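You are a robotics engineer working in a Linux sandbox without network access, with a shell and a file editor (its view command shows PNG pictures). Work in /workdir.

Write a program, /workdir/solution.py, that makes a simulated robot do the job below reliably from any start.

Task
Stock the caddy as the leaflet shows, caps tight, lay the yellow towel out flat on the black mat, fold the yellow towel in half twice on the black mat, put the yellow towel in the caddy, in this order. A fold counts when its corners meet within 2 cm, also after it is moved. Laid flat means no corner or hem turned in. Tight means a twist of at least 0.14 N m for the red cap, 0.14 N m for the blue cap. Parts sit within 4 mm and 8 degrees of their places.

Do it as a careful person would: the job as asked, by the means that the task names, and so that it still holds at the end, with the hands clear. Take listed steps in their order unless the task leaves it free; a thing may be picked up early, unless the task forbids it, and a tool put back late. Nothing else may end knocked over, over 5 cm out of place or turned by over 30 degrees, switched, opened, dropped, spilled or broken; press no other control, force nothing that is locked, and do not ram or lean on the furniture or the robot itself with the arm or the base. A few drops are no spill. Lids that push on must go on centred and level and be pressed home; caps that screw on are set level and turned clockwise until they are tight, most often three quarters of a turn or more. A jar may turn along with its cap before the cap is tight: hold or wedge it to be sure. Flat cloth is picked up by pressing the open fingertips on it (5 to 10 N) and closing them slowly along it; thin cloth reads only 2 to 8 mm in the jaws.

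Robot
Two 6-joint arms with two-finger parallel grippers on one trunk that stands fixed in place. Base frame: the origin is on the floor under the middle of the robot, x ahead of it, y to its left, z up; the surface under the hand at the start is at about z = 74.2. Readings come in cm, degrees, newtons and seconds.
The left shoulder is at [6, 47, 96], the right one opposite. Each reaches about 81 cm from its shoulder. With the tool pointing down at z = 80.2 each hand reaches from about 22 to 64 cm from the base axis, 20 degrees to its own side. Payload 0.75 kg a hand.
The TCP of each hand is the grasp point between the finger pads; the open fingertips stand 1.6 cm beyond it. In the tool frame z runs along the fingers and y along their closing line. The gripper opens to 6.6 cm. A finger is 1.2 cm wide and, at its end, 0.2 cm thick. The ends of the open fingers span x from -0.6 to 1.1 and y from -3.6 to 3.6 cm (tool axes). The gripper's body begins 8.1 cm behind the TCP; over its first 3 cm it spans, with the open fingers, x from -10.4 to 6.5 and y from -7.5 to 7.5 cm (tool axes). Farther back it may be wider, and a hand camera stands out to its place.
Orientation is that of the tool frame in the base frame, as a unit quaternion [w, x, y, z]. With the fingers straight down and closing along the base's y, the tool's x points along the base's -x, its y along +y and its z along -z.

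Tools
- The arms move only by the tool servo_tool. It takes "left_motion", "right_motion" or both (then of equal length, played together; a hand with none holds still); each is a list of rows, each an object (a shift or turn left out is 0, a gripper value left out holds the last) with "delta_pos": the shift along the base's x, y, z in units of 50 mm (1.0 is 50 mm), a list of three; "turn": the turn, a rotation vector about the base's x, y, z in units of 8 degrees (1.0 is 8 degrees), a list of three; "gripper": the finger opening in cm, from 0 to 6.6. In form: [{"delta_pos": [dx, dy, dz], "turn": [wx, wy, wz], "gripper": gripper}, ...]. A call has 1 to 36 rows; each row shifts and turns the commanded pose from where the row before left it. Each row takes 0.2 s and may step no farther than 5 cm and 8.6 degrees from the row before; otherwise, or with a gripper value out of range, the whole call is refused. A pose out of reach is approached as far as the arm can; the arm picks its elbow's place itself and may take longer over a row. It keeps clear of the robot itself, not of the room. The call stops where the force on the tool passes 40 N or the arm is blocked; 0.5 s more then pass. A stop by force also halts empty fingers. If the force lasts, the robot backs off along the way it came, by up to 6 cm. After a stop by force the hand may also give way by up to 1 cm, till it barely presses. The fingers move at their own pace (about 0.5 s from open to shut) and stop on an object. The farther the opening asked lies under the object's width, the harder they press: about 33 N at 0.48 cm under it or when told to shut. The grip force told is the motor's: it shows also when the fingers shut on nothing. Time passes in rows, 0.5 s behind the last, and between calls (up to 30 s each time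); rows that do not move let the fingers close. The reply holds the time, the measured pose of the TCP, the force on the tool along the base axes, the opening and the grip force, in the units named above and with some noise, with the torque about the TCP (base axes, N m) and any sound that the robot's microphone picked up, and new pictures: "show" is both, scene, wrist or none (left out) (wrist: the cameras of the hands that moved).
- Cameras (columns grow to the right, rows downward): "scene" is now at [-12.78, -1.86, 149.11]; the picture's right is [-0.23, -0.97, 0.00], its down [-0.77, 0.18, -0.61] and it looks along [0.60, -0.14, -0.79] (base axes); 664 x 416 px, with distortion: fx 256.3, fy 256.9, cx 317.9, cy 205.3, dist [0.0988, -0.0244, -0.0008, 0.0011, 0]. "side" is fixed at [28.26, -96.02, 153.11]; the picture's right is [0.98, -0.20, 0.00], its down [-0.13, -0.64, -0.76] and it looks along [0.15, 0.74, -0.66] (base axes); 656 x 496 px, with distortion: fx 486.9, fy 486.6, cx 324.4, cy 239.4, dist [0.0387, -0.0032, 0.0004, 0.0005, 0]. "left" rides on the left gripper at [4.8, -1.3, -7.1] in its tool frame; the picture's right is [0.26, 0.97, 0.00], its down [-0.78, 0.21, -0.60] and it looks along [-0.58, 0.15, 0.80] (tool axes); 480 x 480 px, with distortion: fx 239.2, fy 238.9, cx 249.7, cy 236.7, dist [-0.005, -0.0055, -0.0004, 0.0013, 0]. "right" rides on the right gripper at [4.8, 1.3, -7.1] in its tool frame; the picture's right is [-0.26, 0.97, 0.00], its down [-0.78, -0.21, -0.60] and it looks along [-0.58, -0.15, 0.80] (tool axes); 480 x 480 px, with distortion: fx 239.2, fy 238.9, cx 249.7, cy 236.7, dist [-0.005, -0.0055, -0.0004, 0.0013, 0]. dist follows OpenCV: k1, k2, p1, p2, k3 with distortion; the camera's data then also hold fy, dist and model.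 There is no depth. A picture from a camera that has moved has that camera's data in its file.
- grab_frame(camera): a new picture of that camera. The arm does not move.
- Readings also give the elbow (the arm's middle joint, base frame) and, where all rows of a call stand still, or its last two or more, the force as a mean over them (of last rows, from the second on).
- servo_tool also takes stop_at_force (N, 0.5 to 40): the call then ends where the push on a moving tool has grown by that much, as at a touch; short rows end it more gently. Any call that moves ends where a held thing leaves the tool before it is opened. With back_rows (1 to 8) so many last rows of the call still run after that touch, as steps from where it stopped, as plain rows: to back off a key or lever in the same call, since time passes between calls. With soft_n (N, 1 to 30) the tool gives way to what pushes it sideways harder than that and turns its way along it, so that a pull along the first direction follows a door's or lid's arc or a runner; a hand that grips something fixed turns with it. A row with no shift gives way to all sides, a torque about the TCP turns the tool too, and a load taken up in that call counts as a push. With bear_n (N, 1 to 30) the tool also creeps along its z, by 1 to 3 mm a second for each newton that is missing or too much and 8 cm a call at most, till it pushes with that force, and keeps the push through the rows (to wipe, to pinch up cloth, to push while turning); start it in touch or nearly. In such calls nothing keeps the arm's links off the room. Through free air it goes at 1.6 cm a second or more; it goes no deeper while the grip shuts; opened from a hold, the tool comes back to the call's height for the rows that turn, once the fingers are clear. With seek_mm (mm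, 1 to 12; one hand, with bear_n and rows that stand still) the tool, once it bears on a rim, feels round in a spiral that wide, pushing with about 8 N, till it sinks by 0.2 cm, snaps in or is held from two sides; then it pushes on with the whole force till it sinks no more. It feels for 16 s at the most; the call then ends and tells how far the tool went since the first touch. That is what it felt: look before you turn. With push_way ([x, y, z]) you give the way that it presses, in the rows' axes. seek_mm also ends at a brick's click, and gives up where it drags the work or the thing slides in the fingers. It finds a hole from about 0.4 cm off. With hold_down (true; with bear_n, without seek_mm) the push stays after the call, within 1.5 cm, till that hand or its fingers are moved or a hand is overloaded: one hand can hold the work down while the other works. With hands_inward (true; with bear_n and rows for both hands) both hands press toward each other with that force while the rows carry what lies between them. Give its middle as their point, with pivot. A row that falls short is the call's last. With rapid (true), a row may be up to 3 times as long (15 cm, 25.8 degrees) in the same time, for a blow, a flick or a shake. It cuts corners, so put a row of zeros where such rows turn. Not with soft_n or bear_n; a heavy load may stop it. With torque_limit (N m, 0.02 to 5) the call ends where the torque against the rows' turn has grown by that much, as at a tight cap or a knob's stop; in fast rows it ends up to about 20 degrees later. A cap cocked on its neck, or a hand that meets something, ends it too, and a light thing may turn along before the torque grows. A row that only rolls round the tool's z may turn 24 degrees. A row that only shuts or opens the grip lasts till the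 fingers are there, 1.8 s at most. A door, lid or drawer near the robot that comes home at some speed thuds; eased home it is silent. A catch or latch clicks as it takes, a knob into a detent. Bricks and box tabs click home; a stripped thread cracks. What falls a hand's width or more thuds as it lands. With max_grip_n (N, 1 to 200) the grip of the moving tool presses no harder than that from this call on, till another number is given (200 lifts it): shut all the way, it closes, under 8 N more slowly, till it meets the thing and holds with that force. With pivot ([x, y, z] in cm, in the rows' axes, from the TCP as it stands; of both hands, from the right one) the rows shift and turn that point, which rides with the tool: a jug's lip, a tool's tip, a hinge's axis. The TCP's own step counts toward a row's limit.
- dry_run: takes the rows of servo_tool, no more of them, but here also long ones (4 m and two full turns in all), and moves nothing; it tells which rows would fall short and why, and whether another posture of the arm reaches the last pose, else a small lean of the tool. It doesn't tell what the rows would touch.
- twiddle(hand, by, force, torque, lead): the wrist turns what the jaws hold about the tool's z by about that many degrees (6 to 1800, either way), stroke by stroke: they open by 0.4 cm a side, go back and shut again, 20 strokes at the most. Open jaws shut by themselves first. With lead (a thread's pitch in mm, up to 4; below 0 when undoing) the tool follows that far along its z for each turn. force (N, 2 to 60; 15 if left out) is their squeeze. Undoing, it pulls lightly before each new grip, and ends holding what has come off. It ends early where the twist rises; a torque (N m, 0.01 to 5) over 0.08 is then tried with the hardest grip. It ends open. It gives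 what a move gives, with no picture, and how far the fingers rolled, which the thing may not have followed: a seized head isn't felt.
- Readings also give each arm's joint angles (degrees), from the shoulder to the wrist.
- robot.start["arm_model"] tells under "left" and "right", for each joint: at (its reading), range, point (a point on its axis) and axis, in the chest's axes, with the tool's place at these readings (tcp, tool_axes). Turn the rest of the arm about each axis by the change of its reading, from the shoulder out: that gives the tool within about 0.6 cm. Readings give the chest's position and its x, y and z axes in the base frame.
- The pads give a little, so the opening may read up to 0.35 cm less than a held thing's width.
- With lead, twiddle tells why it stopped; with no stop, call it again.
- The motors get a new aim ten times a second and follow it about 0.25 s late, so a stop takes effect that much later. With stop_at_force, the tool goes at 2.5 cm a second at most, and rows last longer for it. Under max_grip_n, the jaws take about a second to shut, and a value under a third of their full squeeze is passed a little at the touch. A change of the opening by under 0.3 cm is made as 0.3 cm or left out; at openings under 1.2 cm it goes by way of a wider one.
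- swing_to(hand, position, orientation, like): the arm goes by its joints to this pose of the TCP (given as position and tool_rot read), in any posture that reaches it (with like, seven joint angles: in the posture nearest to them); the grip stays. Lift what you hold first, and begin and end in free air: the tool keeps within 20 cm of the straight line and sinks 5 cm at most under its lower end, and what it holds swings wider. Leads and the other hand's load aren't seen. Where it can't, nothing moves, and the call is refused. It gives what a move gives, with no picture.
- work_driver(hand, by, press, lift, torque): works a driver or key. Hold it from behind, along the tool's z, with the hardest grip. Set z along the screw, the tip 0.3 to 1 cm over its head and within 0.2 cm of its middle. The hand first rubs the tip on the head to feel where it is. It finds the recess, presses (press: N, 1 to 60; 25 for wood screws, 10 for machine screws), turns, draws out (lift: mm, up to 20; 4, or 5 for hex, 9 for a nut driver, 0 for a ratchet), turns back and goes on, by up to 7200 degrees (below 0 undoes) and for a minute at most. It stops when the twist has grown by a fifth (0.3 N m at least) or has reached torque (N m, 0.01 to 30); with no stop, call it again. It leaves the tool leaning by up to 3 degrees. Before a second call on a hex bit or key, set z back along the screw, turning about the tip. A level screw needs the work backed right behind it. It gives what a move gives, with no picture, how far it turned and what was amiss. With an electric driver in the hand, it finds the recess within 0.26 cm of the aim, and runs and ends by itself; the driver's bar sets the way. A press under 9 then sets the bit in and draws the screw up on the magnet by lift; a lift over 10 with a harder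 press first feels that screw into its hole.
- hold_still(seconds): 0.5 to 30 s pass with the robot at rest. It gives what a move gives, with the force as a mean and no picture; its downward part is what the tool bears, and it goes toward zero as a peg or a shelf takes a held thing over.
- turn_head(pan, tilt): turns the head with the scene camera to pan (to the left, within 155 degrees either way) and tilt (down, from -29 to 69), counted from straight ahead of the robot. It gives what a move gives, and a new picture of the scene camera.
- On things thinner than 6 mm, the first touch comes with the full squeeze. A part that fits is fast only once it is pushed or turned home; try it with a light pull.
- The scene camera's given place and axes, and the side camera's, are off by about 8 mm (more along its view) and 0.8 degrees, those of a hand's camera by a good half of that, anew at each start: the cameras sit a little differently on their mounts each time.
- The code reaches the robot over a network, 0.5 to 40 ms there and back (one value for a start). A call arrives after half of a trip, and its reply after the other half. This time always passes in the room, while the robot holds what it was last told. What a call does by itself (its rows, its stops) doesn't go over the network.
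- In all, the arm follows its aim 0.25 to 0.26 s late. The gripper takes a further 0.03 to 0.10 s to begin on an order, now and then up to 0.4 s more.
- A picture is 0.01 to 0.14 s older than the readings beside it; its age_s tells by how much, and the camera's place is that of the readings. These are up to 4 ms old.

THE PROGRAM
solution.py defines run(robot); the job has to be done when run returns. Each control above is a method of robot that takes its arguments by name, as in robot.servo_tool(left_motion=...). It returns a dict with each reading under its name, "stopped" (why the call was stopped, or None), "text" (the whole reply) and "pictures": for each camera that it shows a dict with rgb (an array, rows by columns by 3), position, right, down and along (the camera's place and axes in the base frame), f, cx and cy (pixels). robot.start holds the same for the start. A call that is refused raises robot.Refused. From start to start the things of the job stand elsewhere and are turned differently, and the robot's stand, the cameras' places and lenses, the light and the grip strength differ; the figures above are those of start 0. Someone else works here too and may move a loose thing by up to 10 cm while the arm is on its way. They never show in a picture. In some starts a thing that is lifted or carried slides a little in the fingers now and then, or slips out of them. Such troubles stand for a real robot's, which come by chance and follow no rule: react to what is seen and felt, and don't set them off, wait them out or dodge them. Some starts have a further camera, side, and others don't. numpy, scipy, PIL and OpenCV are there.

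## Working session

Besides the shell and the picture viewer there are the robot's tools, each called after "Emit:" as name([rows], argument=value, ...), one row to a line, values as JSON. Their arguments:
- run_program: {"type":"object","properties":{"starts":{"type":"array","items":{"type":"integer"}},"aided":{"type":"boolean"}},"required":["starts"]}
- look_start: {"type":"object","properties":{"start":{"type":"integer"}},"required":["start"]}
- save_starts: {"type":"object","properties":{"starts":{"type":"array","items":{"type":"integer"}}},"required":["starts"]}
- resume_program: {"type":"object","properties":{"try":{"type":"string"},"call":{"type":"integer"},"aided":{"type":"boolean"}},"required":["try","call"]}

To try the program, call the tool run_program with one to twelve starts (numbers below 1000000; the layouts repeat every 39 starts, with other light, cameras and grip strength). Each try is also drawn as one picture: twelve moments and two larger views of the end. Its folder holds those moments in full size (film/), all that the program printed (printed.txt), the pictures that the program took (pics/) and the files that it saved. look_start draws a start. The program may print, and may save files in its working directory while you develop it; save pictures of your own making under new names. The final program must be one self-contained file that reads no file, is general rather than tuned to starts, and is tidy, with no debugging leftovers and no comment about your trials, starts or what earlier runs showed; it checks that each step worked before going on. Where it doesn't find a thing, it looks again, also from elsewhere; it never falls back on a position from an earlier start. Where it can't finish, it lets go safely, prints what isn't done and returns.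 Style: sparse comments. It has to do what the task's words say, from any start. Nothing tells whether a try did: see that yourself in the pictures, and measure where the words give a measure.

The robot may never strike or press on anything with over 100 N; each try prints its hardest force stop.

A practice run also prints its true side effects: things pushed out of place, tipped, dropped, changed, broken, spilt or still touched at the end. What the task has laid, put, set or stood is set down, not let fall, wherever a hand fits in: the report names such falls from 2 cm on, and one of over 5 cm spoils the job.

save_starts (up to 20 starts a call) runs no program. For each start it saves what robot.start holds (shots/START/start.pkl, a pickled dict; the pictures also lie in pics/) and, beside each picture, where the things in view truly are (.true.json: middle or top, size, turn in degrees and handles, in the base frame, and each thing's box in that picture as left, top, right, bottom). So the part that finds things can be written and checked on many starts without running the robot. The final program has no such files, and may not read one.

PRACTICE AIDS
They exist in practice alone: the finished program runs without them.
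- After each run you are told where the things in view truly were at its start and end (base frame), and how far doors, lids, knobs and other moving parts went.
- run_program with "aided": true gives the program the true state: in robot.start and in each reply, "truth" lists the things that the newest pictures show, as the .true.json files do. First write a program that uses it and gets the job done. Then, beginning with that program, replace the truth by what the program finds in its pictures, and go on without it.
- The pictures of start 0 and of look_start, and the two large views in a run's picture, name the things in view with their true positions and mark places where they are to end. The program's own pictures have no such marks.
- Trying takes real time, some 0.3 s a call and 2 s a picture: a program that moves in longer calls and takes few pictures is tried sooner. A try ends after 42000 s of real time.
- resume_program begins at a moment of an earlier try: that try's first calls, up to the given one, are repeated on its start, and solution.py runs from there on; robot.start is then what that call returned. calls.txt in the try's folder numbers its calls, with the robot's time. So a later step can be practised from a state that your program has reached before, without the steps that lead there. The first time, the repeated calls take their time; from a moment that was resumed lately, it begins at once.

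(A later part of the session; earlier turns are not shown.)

```bash
cd /workdir && sed -n 1,330p src/50_cloth.py
```

```text
# ---------------------------------------------------------------- the towel

TOWEL = 32.0
CLOTH = MAT_TOP + 0.2
NIPPED, RELEASE, CLOSEST = 0.06, 2.2, 23.0
STEPS = {1: 0.12, 2: 0.45}
TABLETOP = Chart((16, -72), (76, 58), 0.25)


class Shape:
    """The towel's outline, seen from above."""

    def __init__(self, chart, contour):
        self.cell = chart.cell
        self.rim = np.column_stack([chart.low + contour[:, 0, ::-1] * chart.cell, np.full(len(contour), CLOTH)])
        self.inside = chart.xy[cv2.drawContours(np.zeros(chart.xy.shape[:2], np.uint8), [contour], 0, 1, -1) > 0]
        self.area, self.middle = len(self.inside) * chart.cell ** 2, at_height(self.inside.mean(0), CLOTH)

    def around(self, point, radius=3.5):
        """The bearing into the cloth from a point of its rim, and the angle that it fills there."""
        near = self.inside[np.linalg.norm(self.inside - point[:2], axis=1) < radius]
        return bearing(near.mean(0) - point[:2]), 360 * len(near) * self.cell ** 2 / (math.pi * radius ** 2)

    def entry(self, point, way):
        """Where the line through `point` along the bearing `way` enters the cloth."""
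        offsets = self.rim - point
        aside = abs(offsets @ heading(way + 90))
        depths = offsets[aside < aside.min() + 0.6] @ heading(way)
        return point + np.median(depths[depths < depths.min() + 1.5]) * heading(way)

    def squared(self, point, way, back=3.0):
        """Where the two edges cross that meet near `point`; a corner itself may be curled."""
        for side in (1, -1, 1):
            along, across = way + 45 * side, way - 45 * side
            point = point + (self.entry(point + back * heading(across), along) - point) @ heading(along) * heading(along)
        return point

    def centred(self, point, way):
        """A tip, shifted sideways to the middle of the cloth just behind it."""
        offsets = (self.inside - point[:2]) @ np.array([heading(way)[:2], heading(way + 90)[:2]]).T
        behind = offsets[(abs(offsets[:, 0] - 2) < 0.8) & (abs(offsets[:, 1]) < 5), 1]
        return point + behind.sum() / max(len(behind), 1) * heading(way + 90)

    def tip(self, way, near=None, within=4.0):
        """The point of the rim that lies farthest back against the bearing `way`."""
        depth = self.rim @ heading(way)
        if near is not None:
            depth = depth + 3 * np.maximum(np.linalg.norm(self.rim - near, axis=1) - within, 0)
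        return self.rim[depth.argmin()]

    def corners(self):
        """Near right, far right, far left and near left, and the bearing of the sides that run ahead."""
        ahead = wrap(cv2.minAreaRect(self.rim[:, :2].astype(np.float32))[2], 90)
        return [self.tip(ahead + 45 + 90 * k) for k in range(4)], ahead

    def stray(self, corners):
        """How far the rim strays from the quadrilateral."""
        polygon = np.array(corners, np.float32)[:, :2].copy()
        return max(abs(cv2.pointPolygonTest(polygon, (float(x), float(y)), True)) for x, y, _ in self.rim)


def spot_towel(view, chart=TABLETOP):
    hue = chart.lay(view, view.share["yellow"], CLOTH) > 0.5
    if hue.sum() * chart.cell ** 2 < 3:
        return None
    paint = chart.lay(view, view.field["yellow"], CLOTH)
    mask = (hue & (paint > 0.3 * np.median(paint[hue]))).astype(np.uint8)
    return Shape(chart, max(cv2.findContours(mask, cv2.RETR_EXTERNAL, cv2.CHAIN_APPROX_NONE)[0], key=cv2.contourArea))


class Hold:
    """A pinch at a point of the rim: at a "tip", a "square" corner or an "edge". `way` leads from there into the cloth.

    The inner finger stands `depth` in along the bearing `into`; the outer one pushes the rim up against it."""

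    def __init__(self, point, way, kind="tip", into=None, depth=2.8, aside=0.0, yaw=None, layers=1, lean=6):
        self.point, self.way, self.kind, self.lean = point, way, kind, lean
        self.into = way if into is None else into
        self.yaw = self.into + 90 if yaw is None else yaw
        self.grip, self.opening, self.step = depth * heading(self.into) + aside, depth + 0.9, STEPS[layers]

    def deepen(self):
        self.grip, self.opening, self.step = self.grip + 0.6 * heading(self.into), self.opening + 0.8, self.step + 0.12

    def dip(self, opening):
        """The tilt that has the outer finger on the mat while the inner one stands on the layers."""
        return min(math.degrees(self.step / opening), 12)

    def middle(self):
        return self.point + self.grip - self.opening / 2 * heading(self.into)

    def standing(self, arm):
        return arm.standing(at_height(self.middle(), MAT_TOP), self.yaw, self.lean, self.into, self.dip(self.opening))

    def pose(self, arm):
        pose = self.standing(arm)[0]
        if pose is None:
            raise Failure(f"the {arm.name} hand can't reach the towel")
        return pose

    def find(self, view, within=3.5):
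        shape = spot_towel(view, Chart(self.point - within - 6, self.point + within + 6, 0.1))
        if shape is None:
            raise Failure("the towel is not where it was")
        point = shape.entry(self.point, self.way) if self.kind == "edge" else shape.tip(self.way, self.point, within)
        if self.kind == "square":
            point = min(shape.squared(point, self.way), point, key=lambda one: span(one, point) > 2)
        if self.kind == "bunch":
            point = shape.centred(point, self.way)
        if span(point, self.point) > within + 2:
            raise Failure("the towel is not where it was")
        note("find", self.kind, point, point - self.point, wrap(shape.around(point)[0] - self.way), shape.around(point)[1])  #dbg
        self.point = point


class Tuck(Hold):
    """A pinch that closes across the way into the cloth, and gathers all layers into a ridge."""

    def __init__(self, point, way, kind, depth, opening, lean=6):
        super().__init__(point, way, kind, depth=depth, yaw=way, lean=lean)
        self.opening = opening

    def deepen(self):
        self.grip, self.opening = self.grip + 0.5 * heading(self.way), min(self.opening + 0.8, WIDE_OPEN)

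    def dip(self, opening):
        return 0

    def middle(self):
        return self.point + self.grip


class Stroke(namedtuple("Stroke", "corner way distance")):
    """One finger holds the cloth `distance` behind a corner; the other wipes the corner out along the bearing `way`."""

    def pose(self, arm):
        point = at_height(self.corner - self.distance * heading(self.way), MAT_TOP)
        pose, cost = arm.standing(point, self.way - 90 * arm.side, into=self.way, dip=1.5)
        return pose if cost < 45 else None


def fingertips(arm):
    return arm.pose.at(TIP)


class Folder:
    def __init__(self, rig, mat):
        self.rig, self.mat = rig, mat
        self.near = mat.p[0] - MAT_SIZE[0] / 2
        self.held, self.slants, self.tried = {}, {}, []

    def holding(self, arm, point, turn):
        return arm.facing(point, 0, turn, TIP, self.slants.get(arm, 0 * UP))

    def survey(self):
        shape = self.rig.search(spot_towel, "towel")
        report("survey", shape)  #dbg
        return shape

    def glance(self):
        shape = spot_towel(self.rig.overview())
        if shape is None:
            raise Failure("the towel is not in sight")
        report("glance", shape)  #dbg
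        return shape

    def sweep(self, ways, dips, width, force, steps):
        """Bears down and takes the jaws to `width`, while the finger on the side that `ways` points to stands still."""
        rig, left = self.rig, steps
        while left > 0:
            rows = {}
            for arm, way in ways.items():
                side = arm.pose.R[:, 1] * np.sign(arm.pose.R[:, 1] @ heading(way))
                roll = np.cross(side, UP) * np.clip(dips[arm] - math.degrees(side[2]), -8, 8) / steps
                side = at_height(side, 0)
                widths = np.linspace(arm.width, max(width, 1.3), left + 1).tolist() + [0.0] * (width == 0)
                shift, out = side * (arm.width - width) / 2, heading(arm.outward(arm.read.p))
                slack = at_height(arm.read.p - arm.aim.p + 0.15 * unit(shift) + 0.4 * out * np.clip(2 * unit(shift) @ out, -1, 1), 0)
                rows[arm] = [{"delta_pos": (slack / 5).tolist()}, {"delta_pos": [0, 0, 0]}] + [
                    {"delta_pos": (side * (before - after) / 10).tolist(), "turn": (roll / 8 * (after > 0)).tolist(), "gripper": after}
                    for before, after in zip(widths, widths[1:])] + [{"gripper": width}]
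                arm.aim = arm.aim.nudged(np.r_[slack + shift, left * roll])
            was = {arm: fingertips(arm) + arm.width / 2 * heading(way) for arm, way in ways.items()}  #dbg
            reply = rig.play(rows, bear_n=force, push_way=DOWN, max_grip_n=200)
            note("sweep", *(arm.width for arm in ways), "anchor slid", *(fingertips(arm) + arm.width / 2 * heading(way) - was[arm] for arm, way in ways.items()), (reply["stopped"] or "")[:60])  #dbg
            left = left - 1 if reply["stopped"] and any(abs(arm.width - width) > 0.9 for arm in ways) else 0

    def gather(self, arms):
        for _ in range(3):
            if self.rig.jaws(arms, 0, 0, bear_n=7, push_way=DOWN, max_grip_n=200)["stopped"] is None:
                return

    def touch(self, goals, force):
        self.rig.steer({arm: goal.raised(3) for arm, goal in goals.items()}, step=2.0)
        self.rig.descend(goals, 1.4, 0.5)
        self.rig.press(goals, force, 4)
        note("pressed", *(arm.pose.to(goal)[:3] for arm, goal in goals.items()), *(fingertips(arm) for arm in goals))  #dbg

    def pinch(self, holds):
        rig, missing = self.rig, dict(holds)
        self.slants = {arm: slant for arm, slant in self.slants.items() if arm in self.held}
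        for _ in range(3):
            rig.travel({arm: hold.pose(arm).raised(7) for arm, hold in missing.items()}, 88, grip=WIDE_OPEN)
            for arm, hold in missing.items():
                hold.find(rig.look(arm))
            rig.play({arm: [{"gripper": hold.opening}] for arm, hold in missing.items()})
            self.touch({arm: hold.pose(arm) for arm, hold in missing.items()}, 7)
            grips = {arm: hold.grip + at_height(fingertips(arm) - hold.middle(), 0) for arm, hold in missing.items()}
            if any(isinstance(hold, Tuck) for hold in missing.values()):
                self.gather(missing)
            else:
                self.sweep({arm: hold.into for arm, hold in missing.items()}, {arm: hold.dip(2.0) for arm, hold in missing.items()}, 0, 6, 3)
            for arm in missing: snap(rig, arm, "shut")  #dbg
            lifted = {arm: [arm.pose.raised(3)] for arm in missing}
            for _ in range(2):
                with suppress(Failure):
                    rig.move(lifted, step=0.8)
                    break
            for arm, hold in list(missing.items()):
                note("grip", grips[arm], arm.width, LOG[-1]["reply"][arm.name + "_finger_force"])  #dbg
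                if NIPPED < arm.width < 1.4:
                    missing.pop(arm).grip = grips[arm]
                    self.held[arm] = fingertips(arm), wrap(bearing(arm.pose.R[:, 1]) - 90 - arm.outward(hold.point))
                else:
                    hold.deepen()
            if not missing:
                return
        raise Failure("the towel doesn't come into the fingers")

    def iron(self, strokes):
        goals = {arm: stroke.pose(arm) for arm, stroke in strokes.items()}
        self.rig.travel({arm: goal.raised(5) for arm, goal in goals.items()}, 82, grip=0)
        self.touch(goals, 2)
        for arm in goals: snap(self.rig, arm, "anchored")  #dbg
        self.sweep({arm: stroke.way + 180 for arm, stroke in strokes.items()}, dict.fromkeys(goals, -1.5), WIDE_OPEN, 2, 7)
        for arm in goals: snap(self.rig, arm, "swept")  #dbg
        self.rig.move({arm: [arm.pose.raised(7)] for arm in goals}, step=2.0)
        for arm in goals: snap(self.rig, arm, "ironed")  #dbg

    def lead(self, ways, step=3.0):
        """Leads the fingertips that hold the towel along straight legs, given as (point, yaw)."""
        paths = {arm: [] for arm in ways}
        for stops in zip(*ways.values()):
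            excess = sum(heading(arm.outward(point)) * max(norm(point - arm.shoulder) - FULL_REACH, 0)
                         for arm, (point, _) in zip(ways, stops))
            stops = [(point - excess, yaw) for point, yaw in stops]
            turns = {arm: self.held[arm][1] if yaw is None else np.clip(wrap(yaw - arm.outward(point)), -150, 150)
                     for arm, (point, yaw) in zip(ways, stops)}
            count = max(1, *(math.ceil(max(norm(point - self.held[arm][0]) / step, abs(turns[arm] - self.held[arm][1]) / 40))
                             for arm, (point, _) in zip(ways, stops)))
            for arm, (point, _) in zip(ways, stops):
                (start, was), turn = self.held[arm], turns[arm]
                paths[arm] += [self.holding(arm, start + (point - start) * k, was + (turn - was) * k)
                               for k in np.arange(1, count + 1) / count]
                self.held[arm] = point, turn
        self.rig.move(paths, step=4.9)
        note("led", *(fingertips(arm) for arm in ways), *(arm.width for arm in self.held))  #dbg
        if not all(NIPPED < arm.width < 1.4 for arm in self.held):
            raise Failure("the towel is not in the fingers")

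    def release(self, *arms, at=None, rise=0.4, lift=7.0):
        rig = self.rig
        goals = {arm: self.holding(arm, at_height((at or {}).get(arm, self.held[arm][0]), MAT_TOP + rise), self.held[arm][1])
                 for arm in arms}
        rig.descend(goals, 0.8, 0.0)
        if at:
            rig.settle(goals, 0.3, 2)
        for arm in arms: snap(rig, arm, "down")  #dbg
        rig.jaws(arms, RELEASE)
        note("open", *(fingertips(arm) - goal.at(TIP) for arm, goal in goals.items()))  #dbg
        for arm in arms:
            del self.held[arm]
        self.guide({arm: goal.at(TIP) + lift * UP for arm, goal in goals.items()})
        for arm in arms: snap(rig, arm, "freed")  #dbg

    def guide(self, points):
        """Takes empty fingertips to these points and keeps the way that they face."""
        self.rig.steer({arm: self.holding(arm, point, wrap(bearing(arm.pose.R[:, 1]) - 90 - arm.outward(point)))
                        for arm, point in points.items()}, step=2.0)

    def drop(self):
        """After a failure: whatever is still held is lowered onto the table and let go."""
        self.held = {arm: (fingertips(arm), turn) for arm, (_, turn) in self.held.items() if arm.width > NIPPED}
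        with suppress(Failure):
            if any(point[2] > CLOTH + 9 for point, _ in self.held.values()):
                middle = np.mean([point for point, _ in self.held.values()], 0)
                spot = vec(np.clip(middle[0], self.near + 16, self.near + 24), np.clip(middle[1], self.mat.p[1] - 6, 20), 0)
                self.lead({arm: [(at_height(point, CLOTH + 46), None), (at_height(point + spot - middle, CLOTH + 46), None),
                                 (at_height(point + spot - middle, CLOTH + 3), None)] for arm, (point, _) in self.held.items()}, 4.0)
        with suppress(Failure):
            if self.held:
                self.release(*self.held, rise=1.5)
        self.held = {}
        self.rig.jaws(self.rig.arms, 3.0)

    def trail(self, arm, hold):
        """Hangs the towel from one hand and draws it out across the table, so that a corner trails."""
        (point, turn), x = self.held[arm], self.near + 14
        start, yaw = vec(x, -14 * arm.side, CLOTH + 47), arm.outward(point) + turn - hold.way - 90 * arm.side
        self.lead({arm: [(0.75 * at_height(point, CLOTH + 26) + 0.25 * at_height(start, CLOTH + 26), None),
                         (start, yaw), (start, None)]}, 4.5)
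        snap(self.rig, None, "hang")  #dbg
        self.lead({arm: [(vec(x, 8 * arm.side, CLOTH + 32), yaw), (vec(x, 31 * arm.side, CLOTH + 11), yaw)]})
        shape = self.glance()
        tail = shape.tip(90 * arm.side)
        note("kite", norm(fingertips(arm) - tail), tail, *shape.around(tail))  #dbg
        if norm(fingertips(arm) - tail) > 1.5 * TOWEL:
            raise Failure("the towel is not in the fingers")
        return shape, tail

    def beside(self, arm, shape, tail):
        """A hold on one of the edges that meet at the tail."""
        count, options = len(shape.rim), []
        for step in (1, -1):
            rim = shape.rim[(np.linalg.norm(shape.rim - tail, axis=1).argmin() + step * np.arange(count)) % count]
            rim = rim[:(np.linalg.norm(rim - tail, axis=1) > 9.5).argmax() + 1]
            bend = abs(np.cross(unit(rim[-1] - rim[0]), rim - rim[0])[:, 2]).max()
            hold = Tuck(rim[-1], shape.around(rim[-1])[0], "edge", 1.3, 4.4)
            options.append((hold.standing(arm)[1] + 25 * bend - 2 * rim[-1][0], step, hold))
            note("beside", rim[-1], bend, options[-1][0])  #dbg
        return min(options)[2]

    def hang(self, start, way, length, body, square=True):
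        """Lifts the towel by both hands and hangs it taut over `start`, across `way`; `square` turns the pads along it."""
        left, right = (self.held[arm][0] for arm in self.rig.arms)
        line, across, apart = bearing(left - right), wrap(way, 180) + 90, np.clip(span(left, right) - 1, CLOSEST, 27.5)
        swing, rise, ways = wrap(across - line), 0.375 * (left + right) + 0.25 * body, {}
        for arm, (point, turn) in self.held.items():
            yaw, outward = arm.outward(point) + turn, arm.outward(start + heading(across) * arm.side * apart / 2)
            change = swing + square * wrap(line - yaw, 180)
```

```bash
cd /workdir && sed -n 331,640p src/50_cloth.py; cat dev/foot.py dev/build.sh dev/res.sh dev/lib.py
```

```text
            change -= 180 * np.sign(yaw + change - outward) * (abs(yaw + change - outward) > 175)
            note("hang", arm.name, turn, change - swing, swing, yaw + change - outward)  #dbg
            self.slants[arm] = 3 * (apart - 27.5) * arm.side * heading(across)
            ways[arm] = [(at_height(rise + (start - rise) * k, CLOTH + height) + heading(line + swing * k) * arm.side * apart / 2,
                          yaw + (0.2 + 0.8 * k) * change) for k, height in ((0, 15), (0.3, length), (0.65, length + 4), (1, length + 4))]
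        self.lead(ways, 4.0)
        self.stretch(heading(across), TOWEL - 2.5 if square else TOWEL + 6)

    def stretch(self, across, limit):
        """Parts the hands till the towel holds them back, then eases off."""
        (left, right), lags = self.rig.arms, []
        for _ in range(14):
            self.rig.command({arm: [arm.aim.shifted(0.6 * arm.side * across)] for arm in self.held})
            lags.append((left.aim.p - left.read.p - right.aim.p + right.read.p) @ across)
            pull, apart = lags[-1] - min(lags), span(fingertips(left), fingertips(right))
            note("stretch", apart, lags[-1])  #dbg
            if pull > 0.45 or apart > limit:
                break
        middle, apart = (self.held[left][0] + self.held[right][0]) / 2, max(apart - pull - 0.2, CLOSEST)
        self.lead({arm: [(middle + across * arm.side * apart / 2, None)] for arm in self.held})
        snap(self.rig, None, "hang")  #dbg

    def lay(self, start, way, length, drag):
        """Lays the hanging towel down from `start` along the bearing `way`, and draws it that way all the while."""
        middle = sum(point for point, _ in self.held.values()) / 2
        legs = [(length * k * (2 - k) + drag * k, max(length * (1 - k), 2)) for k in (0.02, 0.15, 0.3, 0.5, 0.7, 0.85, 1)]
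        ways = {arm: [(at_height(point - middle + start + by * heading(way), CLOTH + height), arm.outward(point) + turn) for by, height in legs]
                for arm, (point, turn) in self.held.items()}
        self.lead(ways, 2.5)
        return {arm: stops[-1][0] for arm, stops in ways.items()}

    def lay_away(self, body):
        """Lays the towel away from the robot, which turns it over."""
        start = vec(self.near + 3, 0, CLOTH)
        self.hang(start, 0, TOWEL - 1, body)
        self.lay(start, 0, TOWEL - 1, min(6, 35 - start[0]))
        self.release(*self.rig.arms, rise=0.9, lift=5)

    def lay_out(self, body, y):
        """Lays the towel toward the robot."""
        start = vec(min(self.near + TOWEL + 10.5, 69.5), y, CLOTH)
        self.hang(start, 180, TOWEL - 1, body)
        self.release(*self.rig.arms, at=self.lay(start, 180, TOWEL - 1, 6), rise=0.8, lift=5)

    def first_hold(self, shape):
        options = []
        for point in shape.rim[::4]:
            way, angle = shape.around(point)
            arm = min(self.rig.arms, key=lambda one: span(point, one.shoulder))
            cost = angle + 6 * max(span(point, arm.shoulder) - 58, 0) + 60 * sum(span(point, other) < 3 for other in self.tried)
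            options.append((cost - 4 * span(point, shape.middle), len(options), arm, point, way))
        arm, point, way = min(options)[2:]
        self.tried.append(point)
        return arm, Tuck(point, way, "tip", 2.2, 4.4)

    def spread(self, shape):
        """Gets two neighbouring corners into the hands, and lays the towel open by them."""
        rig = self.rig
        arm, hold = self.first_hold(shape)
        for swaps in range(4):
            other = rig.arms[arm is rig.left]
            self.pinch({arm: hold})
            shape, tail = self.trail(arm, hold)
            if swaps and norm(fingertips(arm) - tail) > 42 - 3 * swaps:
                break
            self.lead({arm: [(vec(self.near + 14, 26 * arm.side, CLOTH + 2), None)]})
            self.release(arm)
            rig.park(arm)
            way = shape.around(tail)[0]
            arm, hold = other, Hold(tail, way, yaw=way + 90 * other.side)
        else:
            raise Failure("no corner of the towel is found")
        self.pinch({other: self.beside(other, shape, tail)})
        start, way = vec(self.near + 5, 7 * other.side, CLOTH), -12 * other.side
        self.hang(start, way, 0.8 * TOWEL, shape.middle, square=False)
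        self.lay(start, way, 0.8 * TOWEL, 4)
        self.release(other)
        rig.park(other)
        shape = self.glance()
        corner = shape.tip(way)
        note("second", corner, *shape.around(corner), norm(corner - fingertips(arm)))  #dbg
        if not CLOSEST < norm(corner - fingertips(arm)) < TOWEL + 5:
            raise Failure("the towel doesn't open")
        way = shape.around(corner)[0]
        self.pinch({other: Hold(corner, way, yaw=way - 90 * other.side)})
        self.lay_away(shape.middle)

    def hems(self, corners, ahead, yaws):
        return {arm: Hold(corner, ahead - 45 * arm.side, "square", ahead, 2.2, 1.2 * heading(ahead - 90 * arm.side), ahead + yaw)
                for arm, corner, yaw in zip(self.rig.arms, (corners[3], corners[0]), yaws)}

    def on_mat(self, corners):
        return all((abs(self.mat.local(corner)[:2]) < vec(*MAT_SIZE) / 2 + 0.4).all() for corner in corners)

    def inspect(self, corners):
        """For each hand's (corner, bearing into the cloth): where the corner belongs, and the cloth's nearest point."""
        self.rig.travel({arm: arm.facing(corner + 3 * heading(way), 0, 30 * arm.side, vec(1, 0, 15))
                         for arm, (corner, way) in corners.items()}, 88, grip=WIDE_OPEN)
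        found = {}
        for arm, (corner, way) in corners.items():
            shape = spot_towel(self.rig.look(arm), Chart(corner - 13, corner + 13, 0.1))
            if shape is None:
                raise Failure("the towel is not where it was")
            ideal = shape.squared(corner, way, 5.5)
            nearest = shape.rim[np.linalg.norm(shape.rim - ideal, axis=1).argmin()]
            found[arm] = ideal, nearest if (nearest - ideal) @ heading(way) > 0 else ideal
            note("inspect", arm.name, ideal, span(*found[arm]), shape.around(shape.tip(way, ideal), 2.5)[1], towel())  #dbg
        return found

    def tidy(self, corners, ahead):
        """Wipes out the corners that are turned in; gives by how much the worst one still is."""
        worst = 0
        for pair in ((2, 1), (3, 0)):
            todo = {arm: (corners[k], ahead + 45 + 90 * k) for arm, k in zip(self.rig.arms, pair)}
            for strokes_left in (2, 1, 0):
                strokes = {}
                for arm, (ideal, nearest) in self.inspect(todo).items():
                    gap, way = span(ideal, nearest), todo[arm][1] + 180
                    stroke = Stroke(ideal, way + np.clip(wrap(bearing(ideal - nearest) - way), -20, 20), max(2 * gap + 1.2, 3.5))
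                    if strokes_left and (0.8, 1.0)[strokes_left < 2] < gap < 4 and stroke.pose(arm):
                        strokes[arm] = stroke
                    else:
                        worst = max(worst, gap)
                todo = {arm: (stroke.corner, todo[arm][1]) for arm, stroke in strokes.items()}
                if not strokes:
                    break
                self.iron(strokes)
        return worst

    def flatten(self):
        """Gives the corners and the bearing of the towel, once it lies flat on the mat."""
        lays, y = 0, np.clip(-8, self.mat.p[1] - 4, self.mat.p[1] + 4.3)
        for rounds_left in range(OPT["rounds"], -1, -1):
            try:
                shape = self.survey()
                corners, ahead = shape.corners()
                sides = [span(corners[k - 1], corners[k]) for k in range(4)]
                note("state", shape.area, ahead, vec(*sides), vec(*(shape.around(c)[1] for c in corners)), shape.stray(corners), self.on_mat(corners), LOG[-1]["reply"].get("clock"))  #dbg
                opened = min(sides) > TOWEL - 6 and shape.area > 0.92 * TOWEL ** 2 and shape.stray(corners) < 3
                flat = opened and self.tidy(corners, ahead) < 1.3
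                if opened:
                    shape = self.survey()
                    corners, ahead = shape.corners()
                    sides = [span(corners[k - 1], corners[k]) for k in range(4)]
                    flat = flat and min(sides) > TOWEL - 2 and shape.stray(corners) < 1.5 and shape.area > 0.98 * TOWEL ** 2
                    note("tidied", flat, shape.area, ahead, vec(*sides), shape.stray(corners), towel())  #dbg
                    if clock() > OPT["late"]: flat = True; note("LATE")  #dbg
                if flat and self.on_mat(corners) and abs(ahead) < 12:
                    return corners, ahead
                if not rounds_left:
                    break
                if clock() > OPT["late"] + 150: break  #dbg
                holds = self.hems(corners, ahead, (-90, 90))
                reached = all(hold.standing(arm)[1] < 60 for arm, hold in holds.items())
                lays += 1
                if (sides[0] < TOWEL - 3 and not opened) or shape.area < 0.7 * TOWEL ** 2 or not reached or (lays > 4 and not flat):
                    lays = 0
                    self.spread(shape)
                elif flat or not opened:
                    self.pinch(holds)
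                    self.lay_out(shape.middle, y)
                else:
                    self.pinch({arm: Hold(hold.point, hold.way, yaw=hold.way - 90 * arm.side, depth=2.4) for arm, hold in holds.items()})
                    self.lay_away(shape.middle)
            except Failure as failure:
                note("FAIL", failure)  #dbg
                self.drop()
        raise Failure("the towel doesn't come to lie flat")

    def folded(self, sizes):
        """Gives the corners and the bearing of the towel, if it lies on the mat as a rectangle of these sides."""
        shape = self.survey()
        corners, ahead = shape.corners()
        sides = vec(*(span(corners[k - 1], corners[k]) for k in range(4)))
        note("folded", shape.area, ahead, sides, shape.stray(corners), *(corner[:2] for corner in corners))  #dbg
        if abs(sides - np.tile(sizes, 2)).max() > 4.5 or shape.stray(corners) > 3.2 or not self.on_mat(corners):
            raise Failure("the fold is not even")
        return corners, ahead

    def drape(self, holds, angle, line):
        """Hangs the towel and turns it by `angle`, draws its lower half onto the mat with the hem at `line`,
        and brings the held edge back onto that hem. So the held corners need not turn over."""
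        middle, turn, ways, marks = sum(hold.point for hold in holds.values()) / 2, rot(0, 0, angle), {}, {}
        for arm, hold in holds.items():
            was, ahead = heading(hold.into), heading(hold.into + angle)
            depth = hold.grip @ was
            length, offset = TOWEL + 1.4 - depth, hold.point + hold.grip - depth * was - middle
            start, end = middle + 14 * was, line - 7 * ahead
            legs = [(-7, length + 3)] * 3 + [(-6, length - 0.5), (3, length - 3), (11, length - 6.5), (22, 16.5),
                                             (20, 12), (15, 12), (7.5, 6)]
            ways[arm] = [(middle + offset + 6 * was + 14 * UP, hold.yaw)]
            ways[arm] += [(start + (end - start) * k + rot(0, 0, k * angle) @ offset + (length + 3) * UP, hold.yaw + k * angle)
                          for k in (0, 0.25, 0.5, 0.75)]
            ways[arm] += [(line + turn @ offset + by * ahead + height * UP, hold.yaw + angle) for by, height in legs]
            marks[arm] = Hold(line + turn @ (hold.point - middle), hold.way + angle, "square")
        self.lead({arm: stops[:8] for arm, stops in ways.items()}, 3.0)
        snap(self.rig, None, "hang")  #dbg
        self.lead({arm: stops[8:13] for arm, stops in ways.items()}, 2.0)
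        snap(self.rig, None, "drawn")  #dbg
        self.lead({arm: stops[13:] for arm, stops in ways.items()}, 2.0)
        snap(self.rig, None, "over")  #dbg
        for arm, mark in marks.items():
            mark.find(self.rig.look(arm), 5.5)
        one, other = (mark.point for mark in marks.values())
        first, second = (hold.point for hold in holds.values())
        turn = rot(0, 0, bearing(one - other) - bearing(first - second))
        ends = {arm: (one + other) / 2 + turn @ (hold.point + hold.grip - (0.3 if OPT["iron1"] else 0.9) * heading(hold.into) - middle) for arm, hold in holds.items()}
        note("ends", *ends.values())  #dbg
        self.lead({arm: [(at_height(end, CLOTH + 2.2), ways[arm][-1][1])] for arm, end in ends.items()}, 1.5)
        self.release(*holds, at=ends, rise=0.9, lift=5.0)
        return marks.values()

    def fold_once(self, corners, ahead):
        """Leaves a strip that runs ahead, with the corners on its right."""
        holds = self.hems(corners, ahead, (-90, -90))
        self.pinch(holds)
        line = vec(max(self.near + 18, 46), min(self.mat.p[1] + 4.3, -17), CLOTH)
        near, far = self.drape(holds, 90 - ahead, line)
        if OPT["iron1"]:
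            self.rig.park(self.rig.left)
            self.iron({self.rig.right: Stroke(far.point - vec(0.8, 0, 0), -75, 4.2)})
            self.iron({self.rig.right: Stroke(near.point + vec(0.8, 0, 0), -105, 4.2)})

    def fold_again(self, corners, ahead):
        """Takes the near end of the strip over onto the far one. The hands work close together, so they lean apart."""
        rig, (left, right) = self.rig, self.rig.arms
        along, across = heading(ahead), heading(ahead + 90)
        holds = {right: Tuck(corners[0], ahead + 45, "square", 2.4, WIDE_OPEN) if OPT["tuck"] else Hold(corners[0], ahead + 45, "square", ahead, 3.3, 2.6 * across, ahead + 90, 2),
                 left: Hold(corners[3], ahead - 45, "tip", ahead, 2.4, -1.0 * across, ahead - 90, 2, 33)}
        self.pinch({right: holds[right]})
        self.lead({right: [(at_height(self.held[right][0], CLOTH + 4), None)]})
        snap(self.rig, right, "lifted")  #dbg
        self.slants[right] = 34 * across
        self.lead({right: [(at_height(self.held[right][0], CLOTH + 3), ahead + 90)]})
        rig.steer({right: self.holding(right, *self.held[right])})
        snap(self.rig, right, "leant")  #dbg
        self.pinch({left: holds[left]})
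        self.slants[left] = -self.slants[right]
        apart = max((holds[left].point + holds[left].grip - self.held[right][0]) @ across - 1, 10.0)
        draw = (max(self.near + 5, 33) - np.mean(corners, 0)[0]) * along
        mark, spine = Hold(corners[1] + draw, ahead + 135, "square"), np.mean(corners, 0) + draw
        start = at_height(self.held[right][0] + ((spine - self.held[right][0]) @ along) * along, CLOTH)

        def over(point):
            return {left: [(point + apart * across, ahead - 90)], right: [(point, ahead + 90)]}

        for by, height in ((-10.5, 10.5), (-5, 12), (1, 12), (TOWEL / 2 - 6.5, 5.5)):
            self.lead(over(start + by * along + height * UP), 2.0)
            if height < 11: snap(self.rig, None, "over")  #dbg
        mark.find(rig.look(right))
        grip = holds[right].grip
        inset = (grip @ heading(ahead + 45)) * heading(mark.way) if OPT["tuck"] else 0.65 * grip @ across * across - 2.9 * along
        note("end", mark.point, grip, inset, apart)  #dbg
        self.lead(over(mark.point + inset + 3.5 * UP), 1.5)
        self.release(left, rise=1.6, lift=5.0)
        self.guide({left: fingertips(left) + vec(0, 10, 4)})
        rig.park(left)
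        self.slants = {}
        if OPT["tuck"]:
            self.lead({right: [(mark.point + inset + heading(mark.way) + 4 * UP, mark.way)]}, 1.5)
            snap(self.rig, right, "turned")  #dbg
            mark.find(rig.look(right), 2.0)
            self.crimp(right, mark.point + inset)
        else:
            self.lead({right: [(mark.point + inset + 3 * UP, ahead + 90)]}, 1.5)
            self.release(right, at={right: mark.point + inset}, rise=1.3, lift=5.0)
            self.iron({right: Stroke(mark.point + 0.8 * across, ahead - 20, 4.6)})

    def crimp(self, arm, end):
        """Lets the held corners down onto the other two, and pinches all four together."""
        rig, turn = self.rig, self.held[arm][1]
        goal = {arm: self.holding(arm, at_height(end, MAT_TOP + 1.8), turn)}
        rig.descend(goal, 0.8, 0.0)
        rig.settle(goal, 0.3, 2)
        snap(rig, arm, "down")  #dbg
        rig.jaws([arm], WIDE_OPEN)
        snap(rig, arm, "opened")  #dbg
        rig.descend(goal, -1.3)
        rig.press([arm], 7, 4)
        self.gather([arm])
        snap(rig, arm, "crimped")  #dbg
        note("crimp", arm.width, fingertips(arm) - end)  #dbg
        self.held[arm] = fingertips(arm), turn
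        self.release(arm, rise=0.5)

    def stow(self, corners, ahead, bay):
        """Carries the towel by all four corners at once, and lays it down along a diagonal of the bay."""
        arm, way, length = self.rig.right, ahead + 135, 20.0
        self.pinch({arm: Tuck(corners[1], way, "bunch", 2.7, WIDE_OPEN, -3)})
        start, slope = self.held[arm][0], bay.R @ heading(-45)
        yaw = arm.outward(start) + self.held[arm][1] + wrap(bearing(-slope) - way)
        self.lead({arm: [(at_height(start + 1.5 * heading(way), CLOTH + 8), None)]}, 2.0)
        snap(self.rig, arm, "peeled")  #dbg
        self.lead({arm: [(at_height(start + 7 * heading(way), CLOTH + length + 7), None), (bay.p - 10.5 * slope + (length + 7) * UP, yaw)]
                   + [(bay.p - 10.5 * slope + (length + 2) * UP, yaw)] * 2}, 2.0)
        snap(self.rig, None, "hang")  #dbg
        self.lead({arm: [(bay.p + by * slope + height * UP, yaw)
                         for by, height in ((-9.5, length), (-3, length - 2.5), (3, length - 7), (7, 6), (8, 2.5))]}, 1.5)
        self.release(arm, rise=0.8)
        shape = self.survey()
        note("stowed", shape.area, bay.local(shape.middle), abs(bay.local(shape.rim)[:, :2]).max())  #dbg
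        if abs(bay.local(shape.middle)[:2]).max() > 5 or shape.area < 0.14 * TOWEL ** 2:
            raise Failure("the towel doesn't lie in the caddy")


# ---- development harness
import pickle, traceback, time as _time
LOG, TRUTH, NOTES = [], {}, []
np.set_printoptions(suppress=True, precision=2, linewidth=200)
def _fmt(a):
    if isinstance(a, (float, np.floating)): return '%.2f' % a
    if isinstance(a, np.ndarray) and a.ndim == 1: return '[' + ' '.join('%.2f' % x for x in a) + ']'
    return str(a).replace('\n', ' ')
def note(*a):
    NOTES.append('%d %s' % (len(LOG) - 1, ' '.join(map(_fmt, a))))
    if ECHO: print(NOTES[-1])
ECHO = False
def truth(name, key):
    return np.array(TRUTH[name][key], float) if name in TRUTH and key in TRUTH[name] else np.full(3, np.nan)
def _tn(part): return part.colour + (' cap' if part.kind == 'cap' else ' sample bottle')
def foot_of(part): return truth(_tn(part), 'centre') - part.height / 2 * UP
def well_of(part): return at_height(truth('black mat', 'top') + vec(7.97, -36.5 + (5.79 if part.colour == 'red' else -5.79), 0), CADDY_TOP)
def yaws(part): return 'yaw cap %s bottle %s tilt %s' % (truth(part.colour + ' cap', 'yaw'), truth(part.colour + ' sample bottle', 'yaw'), truth(part.colour + ' cap', 'tilt'))
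OPT = {"rounds": 8, "tries": 1, "late": 800, "iron1": 0, "tuck": 1}
def choose(rig):
    rng = np.random.default_rng(int(abs(rig.left.offsets[5]) * 1e6))
    OPT.update(iron1=int(rng.integers(2)), tuck=int(rng.integers(4) > 0))
    note("OPT", OPT)
def clock(): return max(e['reply'].get('clock', 0) for e in LOG[-12:])
def towel():
    t = TRUTH.get('yellow towel', {})
    return 'open %s top %s own %s' % (t.get('lies_open'), t.get('top_z'), str(t.get('own_corners')).replace(' ', ''))
def report(tag, shape): note('@' + tag, shape.area, towel())
def snap(rig, arm, tag):
    rig.picture(arm.name if arm else 'scene')
    if not arm:
        try: rig.picture('side')
        except Exception: pass
    note('@' + tag, arm.name if arm else '', towel())
class _Tap:
    def __init__(self, robot):
        self._r, self.Refused, self.start = robot, robot.Refused, robot.start
        self._keep('start', {}, robot.start)
    def _keep(self, name, args, reply):
        r = dict(reply); r['pictures'] = {c: {k: v for k, v in p.items() if k != 'rgb'} for c, p in reply.get('pictures', {}).items()}
        LOG.append({'call': name, 'args': args, 'reply': r, 'real': _time.time()})
        for t in reply.get('truth') or []: TRUTH[t['name']] = t
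    def __getattr__(self, name):
        def call(**args):
            reply = getattr(self._r, name)(**args); self._keep(name, args, reply); return reply
        return call
_run = run
def run(robot):
    try:
        _run(_Tap(robot))
    except Exception:
        note('EXC', traceback.format_exc()); print(traceback.format_exc()[-330:])
    finally:
        if not ECHO:
            pickle.dump(LOG, open('log.pkl', 'wb')); open('notes.txt', 'w').write('\n'.join(NOTES) + '\n')
#!/bin/bash
# dev/build.sh [main file] -> dev build;  dev/build.sh final -> clean build
cd /workdir
if [ "$1" = final ]; then cat src/[1-9]*.py | grep -v '#dbg' > solution.py
else cat src/[1-8]*.py ${1:-src/90_main.py} dev/foot.py > solution.py; fi
python3 -c "import ast;ast.parse(open('solution.py').read())" && wc -l solution.py
#!/bin/bash
# dev/res.sh CALRUN exp.py : dev build for resume_program; exp.py defines go(rig, mat, folder)
cd /workdir
python3 - "$1" <<'PY' > /tmp/res_head.py
import sys,pickle,os
exec(open('/workdir/dev/lib.py').read())
import io,contextlib
with contextlib.redirect_stdout(io.StringIO()): r=Replay(sys.argv[1])
d=pickle.load(open(r.dir+'/cal.pkl','rb'))
print('CAL_RUN=%r'%sys.argv[1])
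print('CAL=%r'%pickle.dumps(d,0))
print('''
def run(robot):
    d=pickle.loads(CAL); rig=Rig(robot); mat=Pose(*d['mat']); rig.scene_error,rig.scene_cast=d['scene']
    for a in rig.arms: a.offsets,m,a.cast=d[a.name]; a.mount=Pose(*m)
    pickle.dump(d,open('cal.pkl','wb'))
    go(rig,mat,Folder(rig,mat))
''')
PY
cat /tmp/res_head.py $2 > /tmp/res_main.py
dev/build.sh /tmp/res_main.py
import sys, glob, pickle, json, os
sys.path.insert(0,'/workdir/dev')
from mont import mont
for _f in sorted(glob.glob('/workdir/src/[1-8]*.py')):
    exec(compile(open(_f).read(),_f,'exec'))
np.set_printoptions(suppress=True,precision=2,linewidth=200)
def rawpose(p): return Pose(np.array(p['position'],float),Rotation.from_matrix(np.column_stack([p['right'],p['down'],p['along']])).as_matrix())
def rawview(p): return View(p,rawpose(p),colour_cast(p['rgb']))
def shot(s): return pickle.load(open(f'/workdir/shots/{s}/start.pkl','rb'))
def truths(s,c='scene'): return {t['name']:t for t in json.load(open(f'/workdir/shots/{s}/pics/000_{c}.true.json'))['things']}
def show(v): return np.ascontiguousarray(np.clip(v.rgb[...,::-1],0,255).astype(np.uint8))
def dots(im,px,col=(0,255,255),r=1):
    for a in np.asarray(px).reshape(-1,2):
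        if abs(a).max()<5000: cv2.circle(im,(int(a[0]*16),int(a[1]*16)),r*12,col,-1,cv2.LINE_AA,4)
    return im
_run_=None
def run(robot): pass
exec(compile(open('/workdir/dev/foot.py').read(),'foot','exec'))
ECHO=True
class Replay:
    Refused=RuntimeError
    def __init__(self,name,quiet=True):
        global ECHO
        self.dir=f'/workdir/runs/{name}'; self.log=pickle.load(open(self.dir+'/log.pkl','rb')); self.n=0
        self.files={}
        for c in('left','right','scene','side'):
            ns=[n for n,e in enumerate(self.log) if c in e['reply']['pictures']]; fs=sorted(glob.glob(f'{self.dir}/pics/*_{c}.png'),key=lambda f:int(os.path.basename(f).split('_')[0]))
            assert len(ns)==len(fs),(c,len(ns),len(fs))
            for n,f in zip(ns,fs): self.files[n,c]=f
        self.start=self.reply(0); TRUTH.clear(); LOG.append({})
        self.rig=Rig(self); ECHO=not quiet
        f=self.dir+'/cal.pkl'
        if os.path.exists(f):
            d=pickle.load(open(f,'rb')); self.mat=Pose(*d['mat']); self.rig.scene_error,self.rig.scene_cast=d['scene']
            for a in self.rig.arms: a.offsets,m,a.cast=d[a.name]; a.mount=Pose(*m)
        else:
            self.mat=self.rig.calibrate(); d={'mat':tuple(self.mat),'scene':(self.rig.scene_error,self.rig.scene_cast)}
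            for a in self.rig.arms: d[a.name]=(a.offsets,tuple(a.mount),a.cast)
            pickle.dump(d,open(f,'wb'))
        ECHO=True
    def reply(self,n):
        r=dict(self.log[n]['reply']); r['pictures']={c:{**p,'rgb':np.ascontiguousarray(cv2.imread(self.files[n,c])[...,::-1])} for c,p in r['pictures'].items()}
        for t in r.get('truth') or []: TRUTH[t['name']]=t
        return r
    def __getattr__(self,name):
        def call(**k):
            self.n+=1; LOG.append({}); return self.reply(self.n)
        return call
    def seek(self,n):
        """state just before call n"""
        k=n-1
        while 'left_position' not in self.log[k]['reply']: k-=1
        self.rig.note(self.log[k]['reply']); self.n=n-1
        for e in self.log[:n]:
            for t in e['reply'].get('truth') or []: TRUTH[t['name']]=t
    def view(self,n):
        self.seek(n); c=next(iter(self.log[n]['reply']['pictures']))
        return self.rig.overview() if c=='scene' else self.rig.look(getattr(self.rig,c))
    def grabs(self,cam=None): return [n for n,e in enumerate(self.log) if e['call']=='grab_frame' and cam in(None,e['args']['camera'])]
def draw(v,edges,col=(0,255,255),im=None):
    im=show(v) if im is None else im
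    for e in edges: dots(im,e[2],col)
    return im
def crops(run,items,cols=4,size=(400,300)):
    r=Replay(run); ims=[]
    for it in items:
        n,box=(it,None) if isinstance(it,int) else it
        (c,f),=[(c,f) for (k,c),f in r.files.items() if k==n]
        im=cv2.imread(f); box=box or {'scene':(220,160,480,355),'side':(150,130,470,370)}.get(c,(0,0,480,360))
        im=cv2.resize(im[box[1]:box[3],box[0]:box[2]],size,interpolation=cv2.INTER_CUBIC); cv2.putText(im,f'{n} {c}',(4,14),0,.5,(255,255,255),1); ims.append(im)
    ims+=[0*ims[0]]*(-len(ims)%cols)
    cv2.imwrite('/workdir/v/a.png',np.vstack([np.hstack(ims[i:i+cols]) for i in range(0,len(ims),cols)]))
```

```bash
cd /workdir && ls runs | tail -30 && grep -h -E "twist|regrip|tight|capped|^[0-9]+ on " runs/038_start22/notes.txt | cut -c1-200 | head -40; echo; grep -h -E "twist|regrip|tight|capped|^[0-9]+ on " runs/038_start31/notes.txt | cut -c1-200 | head -40
```

```text
036_start14
036_start15
036_start16
036_start17
036_start18
036_start19
036_start20
036_start21
036_start4
036_start6
037_start22
037_start23
037_start24
037_start25
037_start26
037_start27
037_start4
037_start6
038_start22
038_start23
038_start24
038_start25
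038_start26
038_start27
038_start28
038_start29
038_start30
038_start31
038_start8
038_start9
139 on [0.14 -0.01 -0.21] true [-0.10 0.10 7.90] yaw cap 174.0 bottle 70.0 tilt 1.0
141 twist 150 6 0.10 [-0.20 -0.38] -8 0 8 4.08  yaw cap 24.0 bottle 60.0 tilt 2.0
147 regrip [-0.29 0.25 0.00] 1.00 4.41 [-0.03 0.14 2.41] true [0.10 0.10 7.80] yaw cap 24.0 bottle 60.0 tilt 1.0
149 twist 304 6 0.09 [0.05 -0.10] -13 -1 9 4.08  yaw cap 77.0 bottle 51.0 tilt 1.0
157 regrip [-0.17 0.11 0.34] 1.00 4.10 [-0.03 -0.10 2.44] true [0.00 -0.10 7.60] yaw cap 77.0 bottle 51.0 tilt 0.0
159 twist 304 6 0.20 [0.09 0.02] -11 0 9 4.10  yaw cap 131.0 bottle 13.0 tilt 1.0
165 regrip [-0.03 0.25 0.35] 0.98 3.87 [0.02 -0.01 2.39] true [0.00 0.00 7.30] yaw cap 130.0 bottle 13.0 tilt 0.0
166 twist 40 14 0.20 [0.12 0.37] -2 -1 15 4.08  yaw cap 99.0 bottle -5.0 tilt 1.0
167 twist 40 14 0.33 [0.16 0.21] -1 -2 16 4.08  yaw cap 63.0 bottle -40.0 tilt 1.0
167 tight 0.20 3.87 0.11
174 regrip [-0.49 0.37 0.65] 0.92 3.85 [-0.18 -0.13 2.39] true [0.00 0.00 7.40] yaw cap 63.0 bottle -40.0 tilt 0.0
175 twist 40 16 0.34 [-0.12 0.35] -5 0 16 4.08  yaw cap 39.0 bottle -65.0 tilt 0.0
176 twist 40 16 0.40 [0.00 0.17] -4 -1 17 4.08  yaw cap 0.0 bottle -103.0 tilt 0.0
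176 tight 0.34 3.85 0.14
182 regrip [-0.31 0.35 0.64] 0.92 3.86 [-0.02 0.08 2.29] true [0.00 0.00 7.30] yaw cap 0.0 bottle -103.0 tilt 0.0
183 twist 40 18 0.39 [0.55 0.75] -6 -2 22 4.08  yaw cap -24.0 bottle -128.0 tilt 0.0
184 twist 40 18 0.44 [-0.07 -0.01] -14 -2 18 4.08  yaw cap -64.0 bottle -167.0 tilt 1.0
184 tight 0.39 3.86 0.13
190 regrip [-0.61 0.40 0.57] 0.95 3.89 [-0.03 -0.02 2.45] true [-0.10 0.00 7.30] yaw cap -64.0 bottle -167.0 tilt 1.0
191 twist 40 20 0.35 [0.61 0.80] -5 -1 22 4.08  yaw cap -84.0 bottle 173.0 tilt 0.0
192 twist 40 20 0.27 [-0.13 0.55] -6 -3 21 4.08  yaw cap -117.0 bottle 139.0 tilt 1.0
192 tight 0.27 3.89 0.08
198 regrip [0.00 0.00 0.00] 0.07 3.14 [0.19 -0.13 2.30] true [0.30 -0.20 7.30] yaw cap -117.0 bottle 139.0 tilt 6.0
199 twist 40 22 0.30 [0.19 0.53] -7 1 18 4.27  yaw cap -135.0 bottle 121.0 tilt 0.0
200 twist 40 22 -0.04 [-0.09 0.46] -1 -2 18 3.89  yaw cap -151.0 bottle 105.0 tilt 0.0
200 tight -0.04 3.14 0.25
206 regrip [0.00 0.00 0.00] 0.08 2.71 [0.25 0.05 2.40] true [0.40 -0.20 7.30] yaw cap -158.0 bottle 98.0 tilt 6.0
207 twist 40 24 -0.01 [-0.08 0.01] 1 0 3 4.35 stopped in row 7 (right hand): the force on the to yaw cap -164.0 bottle 92.0 tilt 5.0
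208 twist 40 24 0.02 [-0.06 -0.22] 1 1 -2 0.00 stopped in row 7 (right hand): the held thing left yaw cap -161.0 bottle 96.0 tilt 6.0
208 tight 0 2.71 -0.35
216 regrip [0.00 0.00 0.00] 0.05 1.59 [-1.68 0.92 2.35] true [0.00 -0.40 7.30] yaw cap -173.0 bottle 83.0 tilt 6.0

131 on [0.09 -0.08 -0.50] true [0.00 0.00 7.90] yaw cap 132.0 bottle -159.0 tilt 1.0
133 twist 150 6 0.05 [-0.05 0.25] 4 -1 9 4.06  yaw cap -17.0 bottle -168.0 tilt 2.0
141 regrip [-0.10 0.29 0.03] 1.00 4.35 [-0.27 -0.03 2.61] true [0.00 0.00 7.80] yaw cap -18.0 bottle -168.0 tilt 0.0
143 twist 304 6 0.11 [-0.11 0.31] -7 2 8 4.09  yaw cap 35.0 bottle -176.0 tilt 1.0
148 regrip [-0.34 0.16 0.31] 0.98 4.15 [-0.11 0.01 2.41] true [0.00 0.10 7.50] yaw cap 35.0 bottle -176.0 tilt 1.0
150 twist 304 6 0.15 [0.10 0.06] -14 1 8 4.09  yaw cap 92.0 bottle 149.0 tilt 1.0
157 regrip [-0.02 0.13 0.38] 1.00 3.88 [-0.03 0.01 2.47] true [0.00 -0.10 7.40] yaw cap 92.0 bottle 149.0 tilt 1.0
158 twist 40 14 0.28 [0.07 -0.06] -9 -1 13 4.09  yaw cap 56.0 bottle 125.0 tilt 2.0
159 twist 40 14 0.30 [-0.10 0.21] -6 -1 16 4.09  yaw cap 16.0 bottle 85.0 tilt 2.0
159 tight 0.28 3.88 0.70
162 capped [0.11 0.01 3.81] [-0.00 0.02] 1.00 true [0.00 0.00 7.30] [0.13 0.11 -3.25] yaw cap 15.0 bottle 84.0 tilt 0.0
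181 on [0.14 0.02 -0.55] true [0.10 0.00 8.00] yaw cap 10.0 bottle -158.0 tilt 2.0
183 twist 150 6 0.10 [-0.05 0.29] 7 -3 10 4.09  yaw cap -140.0 bottle -161.0 tilt 3.0
191 regrip [-0.27 0.26 0.04] 1.00 4.42 [-0.17 0.03 2.76] true [0.00 0.00 7.80] yaw cap -141.0 bottle -162.0 tilt 0.0
193 twist 304 6 0.08 [-0.19 -0.08] -10 4 8 4.09  yaw cap -85.0 bottle -167.0 tilt 0.0
199 regrip [-0.19 0.18 0.30] 1.00 4.12 [0.11 0.02 2.39] true [0.00 0.00 7.60] yaw cap -85.0 bottle -167.0 tilt 1.0
201 twist 304 6 0.07 [0.01 -0.11] -10 2 7 4.06  yaw cap -29.0 bottle 146.0 tilt 0.0
206 regrip [0.26 0.11 0.13] 1.00 3.91 [-0.04 0.01 2.42] true [0.00 0.00 7.30] yaw cap -29.0 bottle 146.0 tilt 0.0
207 twist 40 14 0.29 [0.01 0.42] 0 -1 15 4.09  yaw cap -62.0 bottle 130.0 tilt 1.0
208 twist 40 14 0.27 [0.13 0.17] -2 0 14 4.09  yaw cap -102.0 bottle 90.0 tilt 2.0
208 tight 0.27 3.91 0.53
211 capped [0.10 -0.01 3.83] [-0.01 0.00] 1.00 true [0.00 0.00 7.30] [0.23 -0.01 -3.25] yaw cap -103.0 bottle 89.0 tilt 0.0
```

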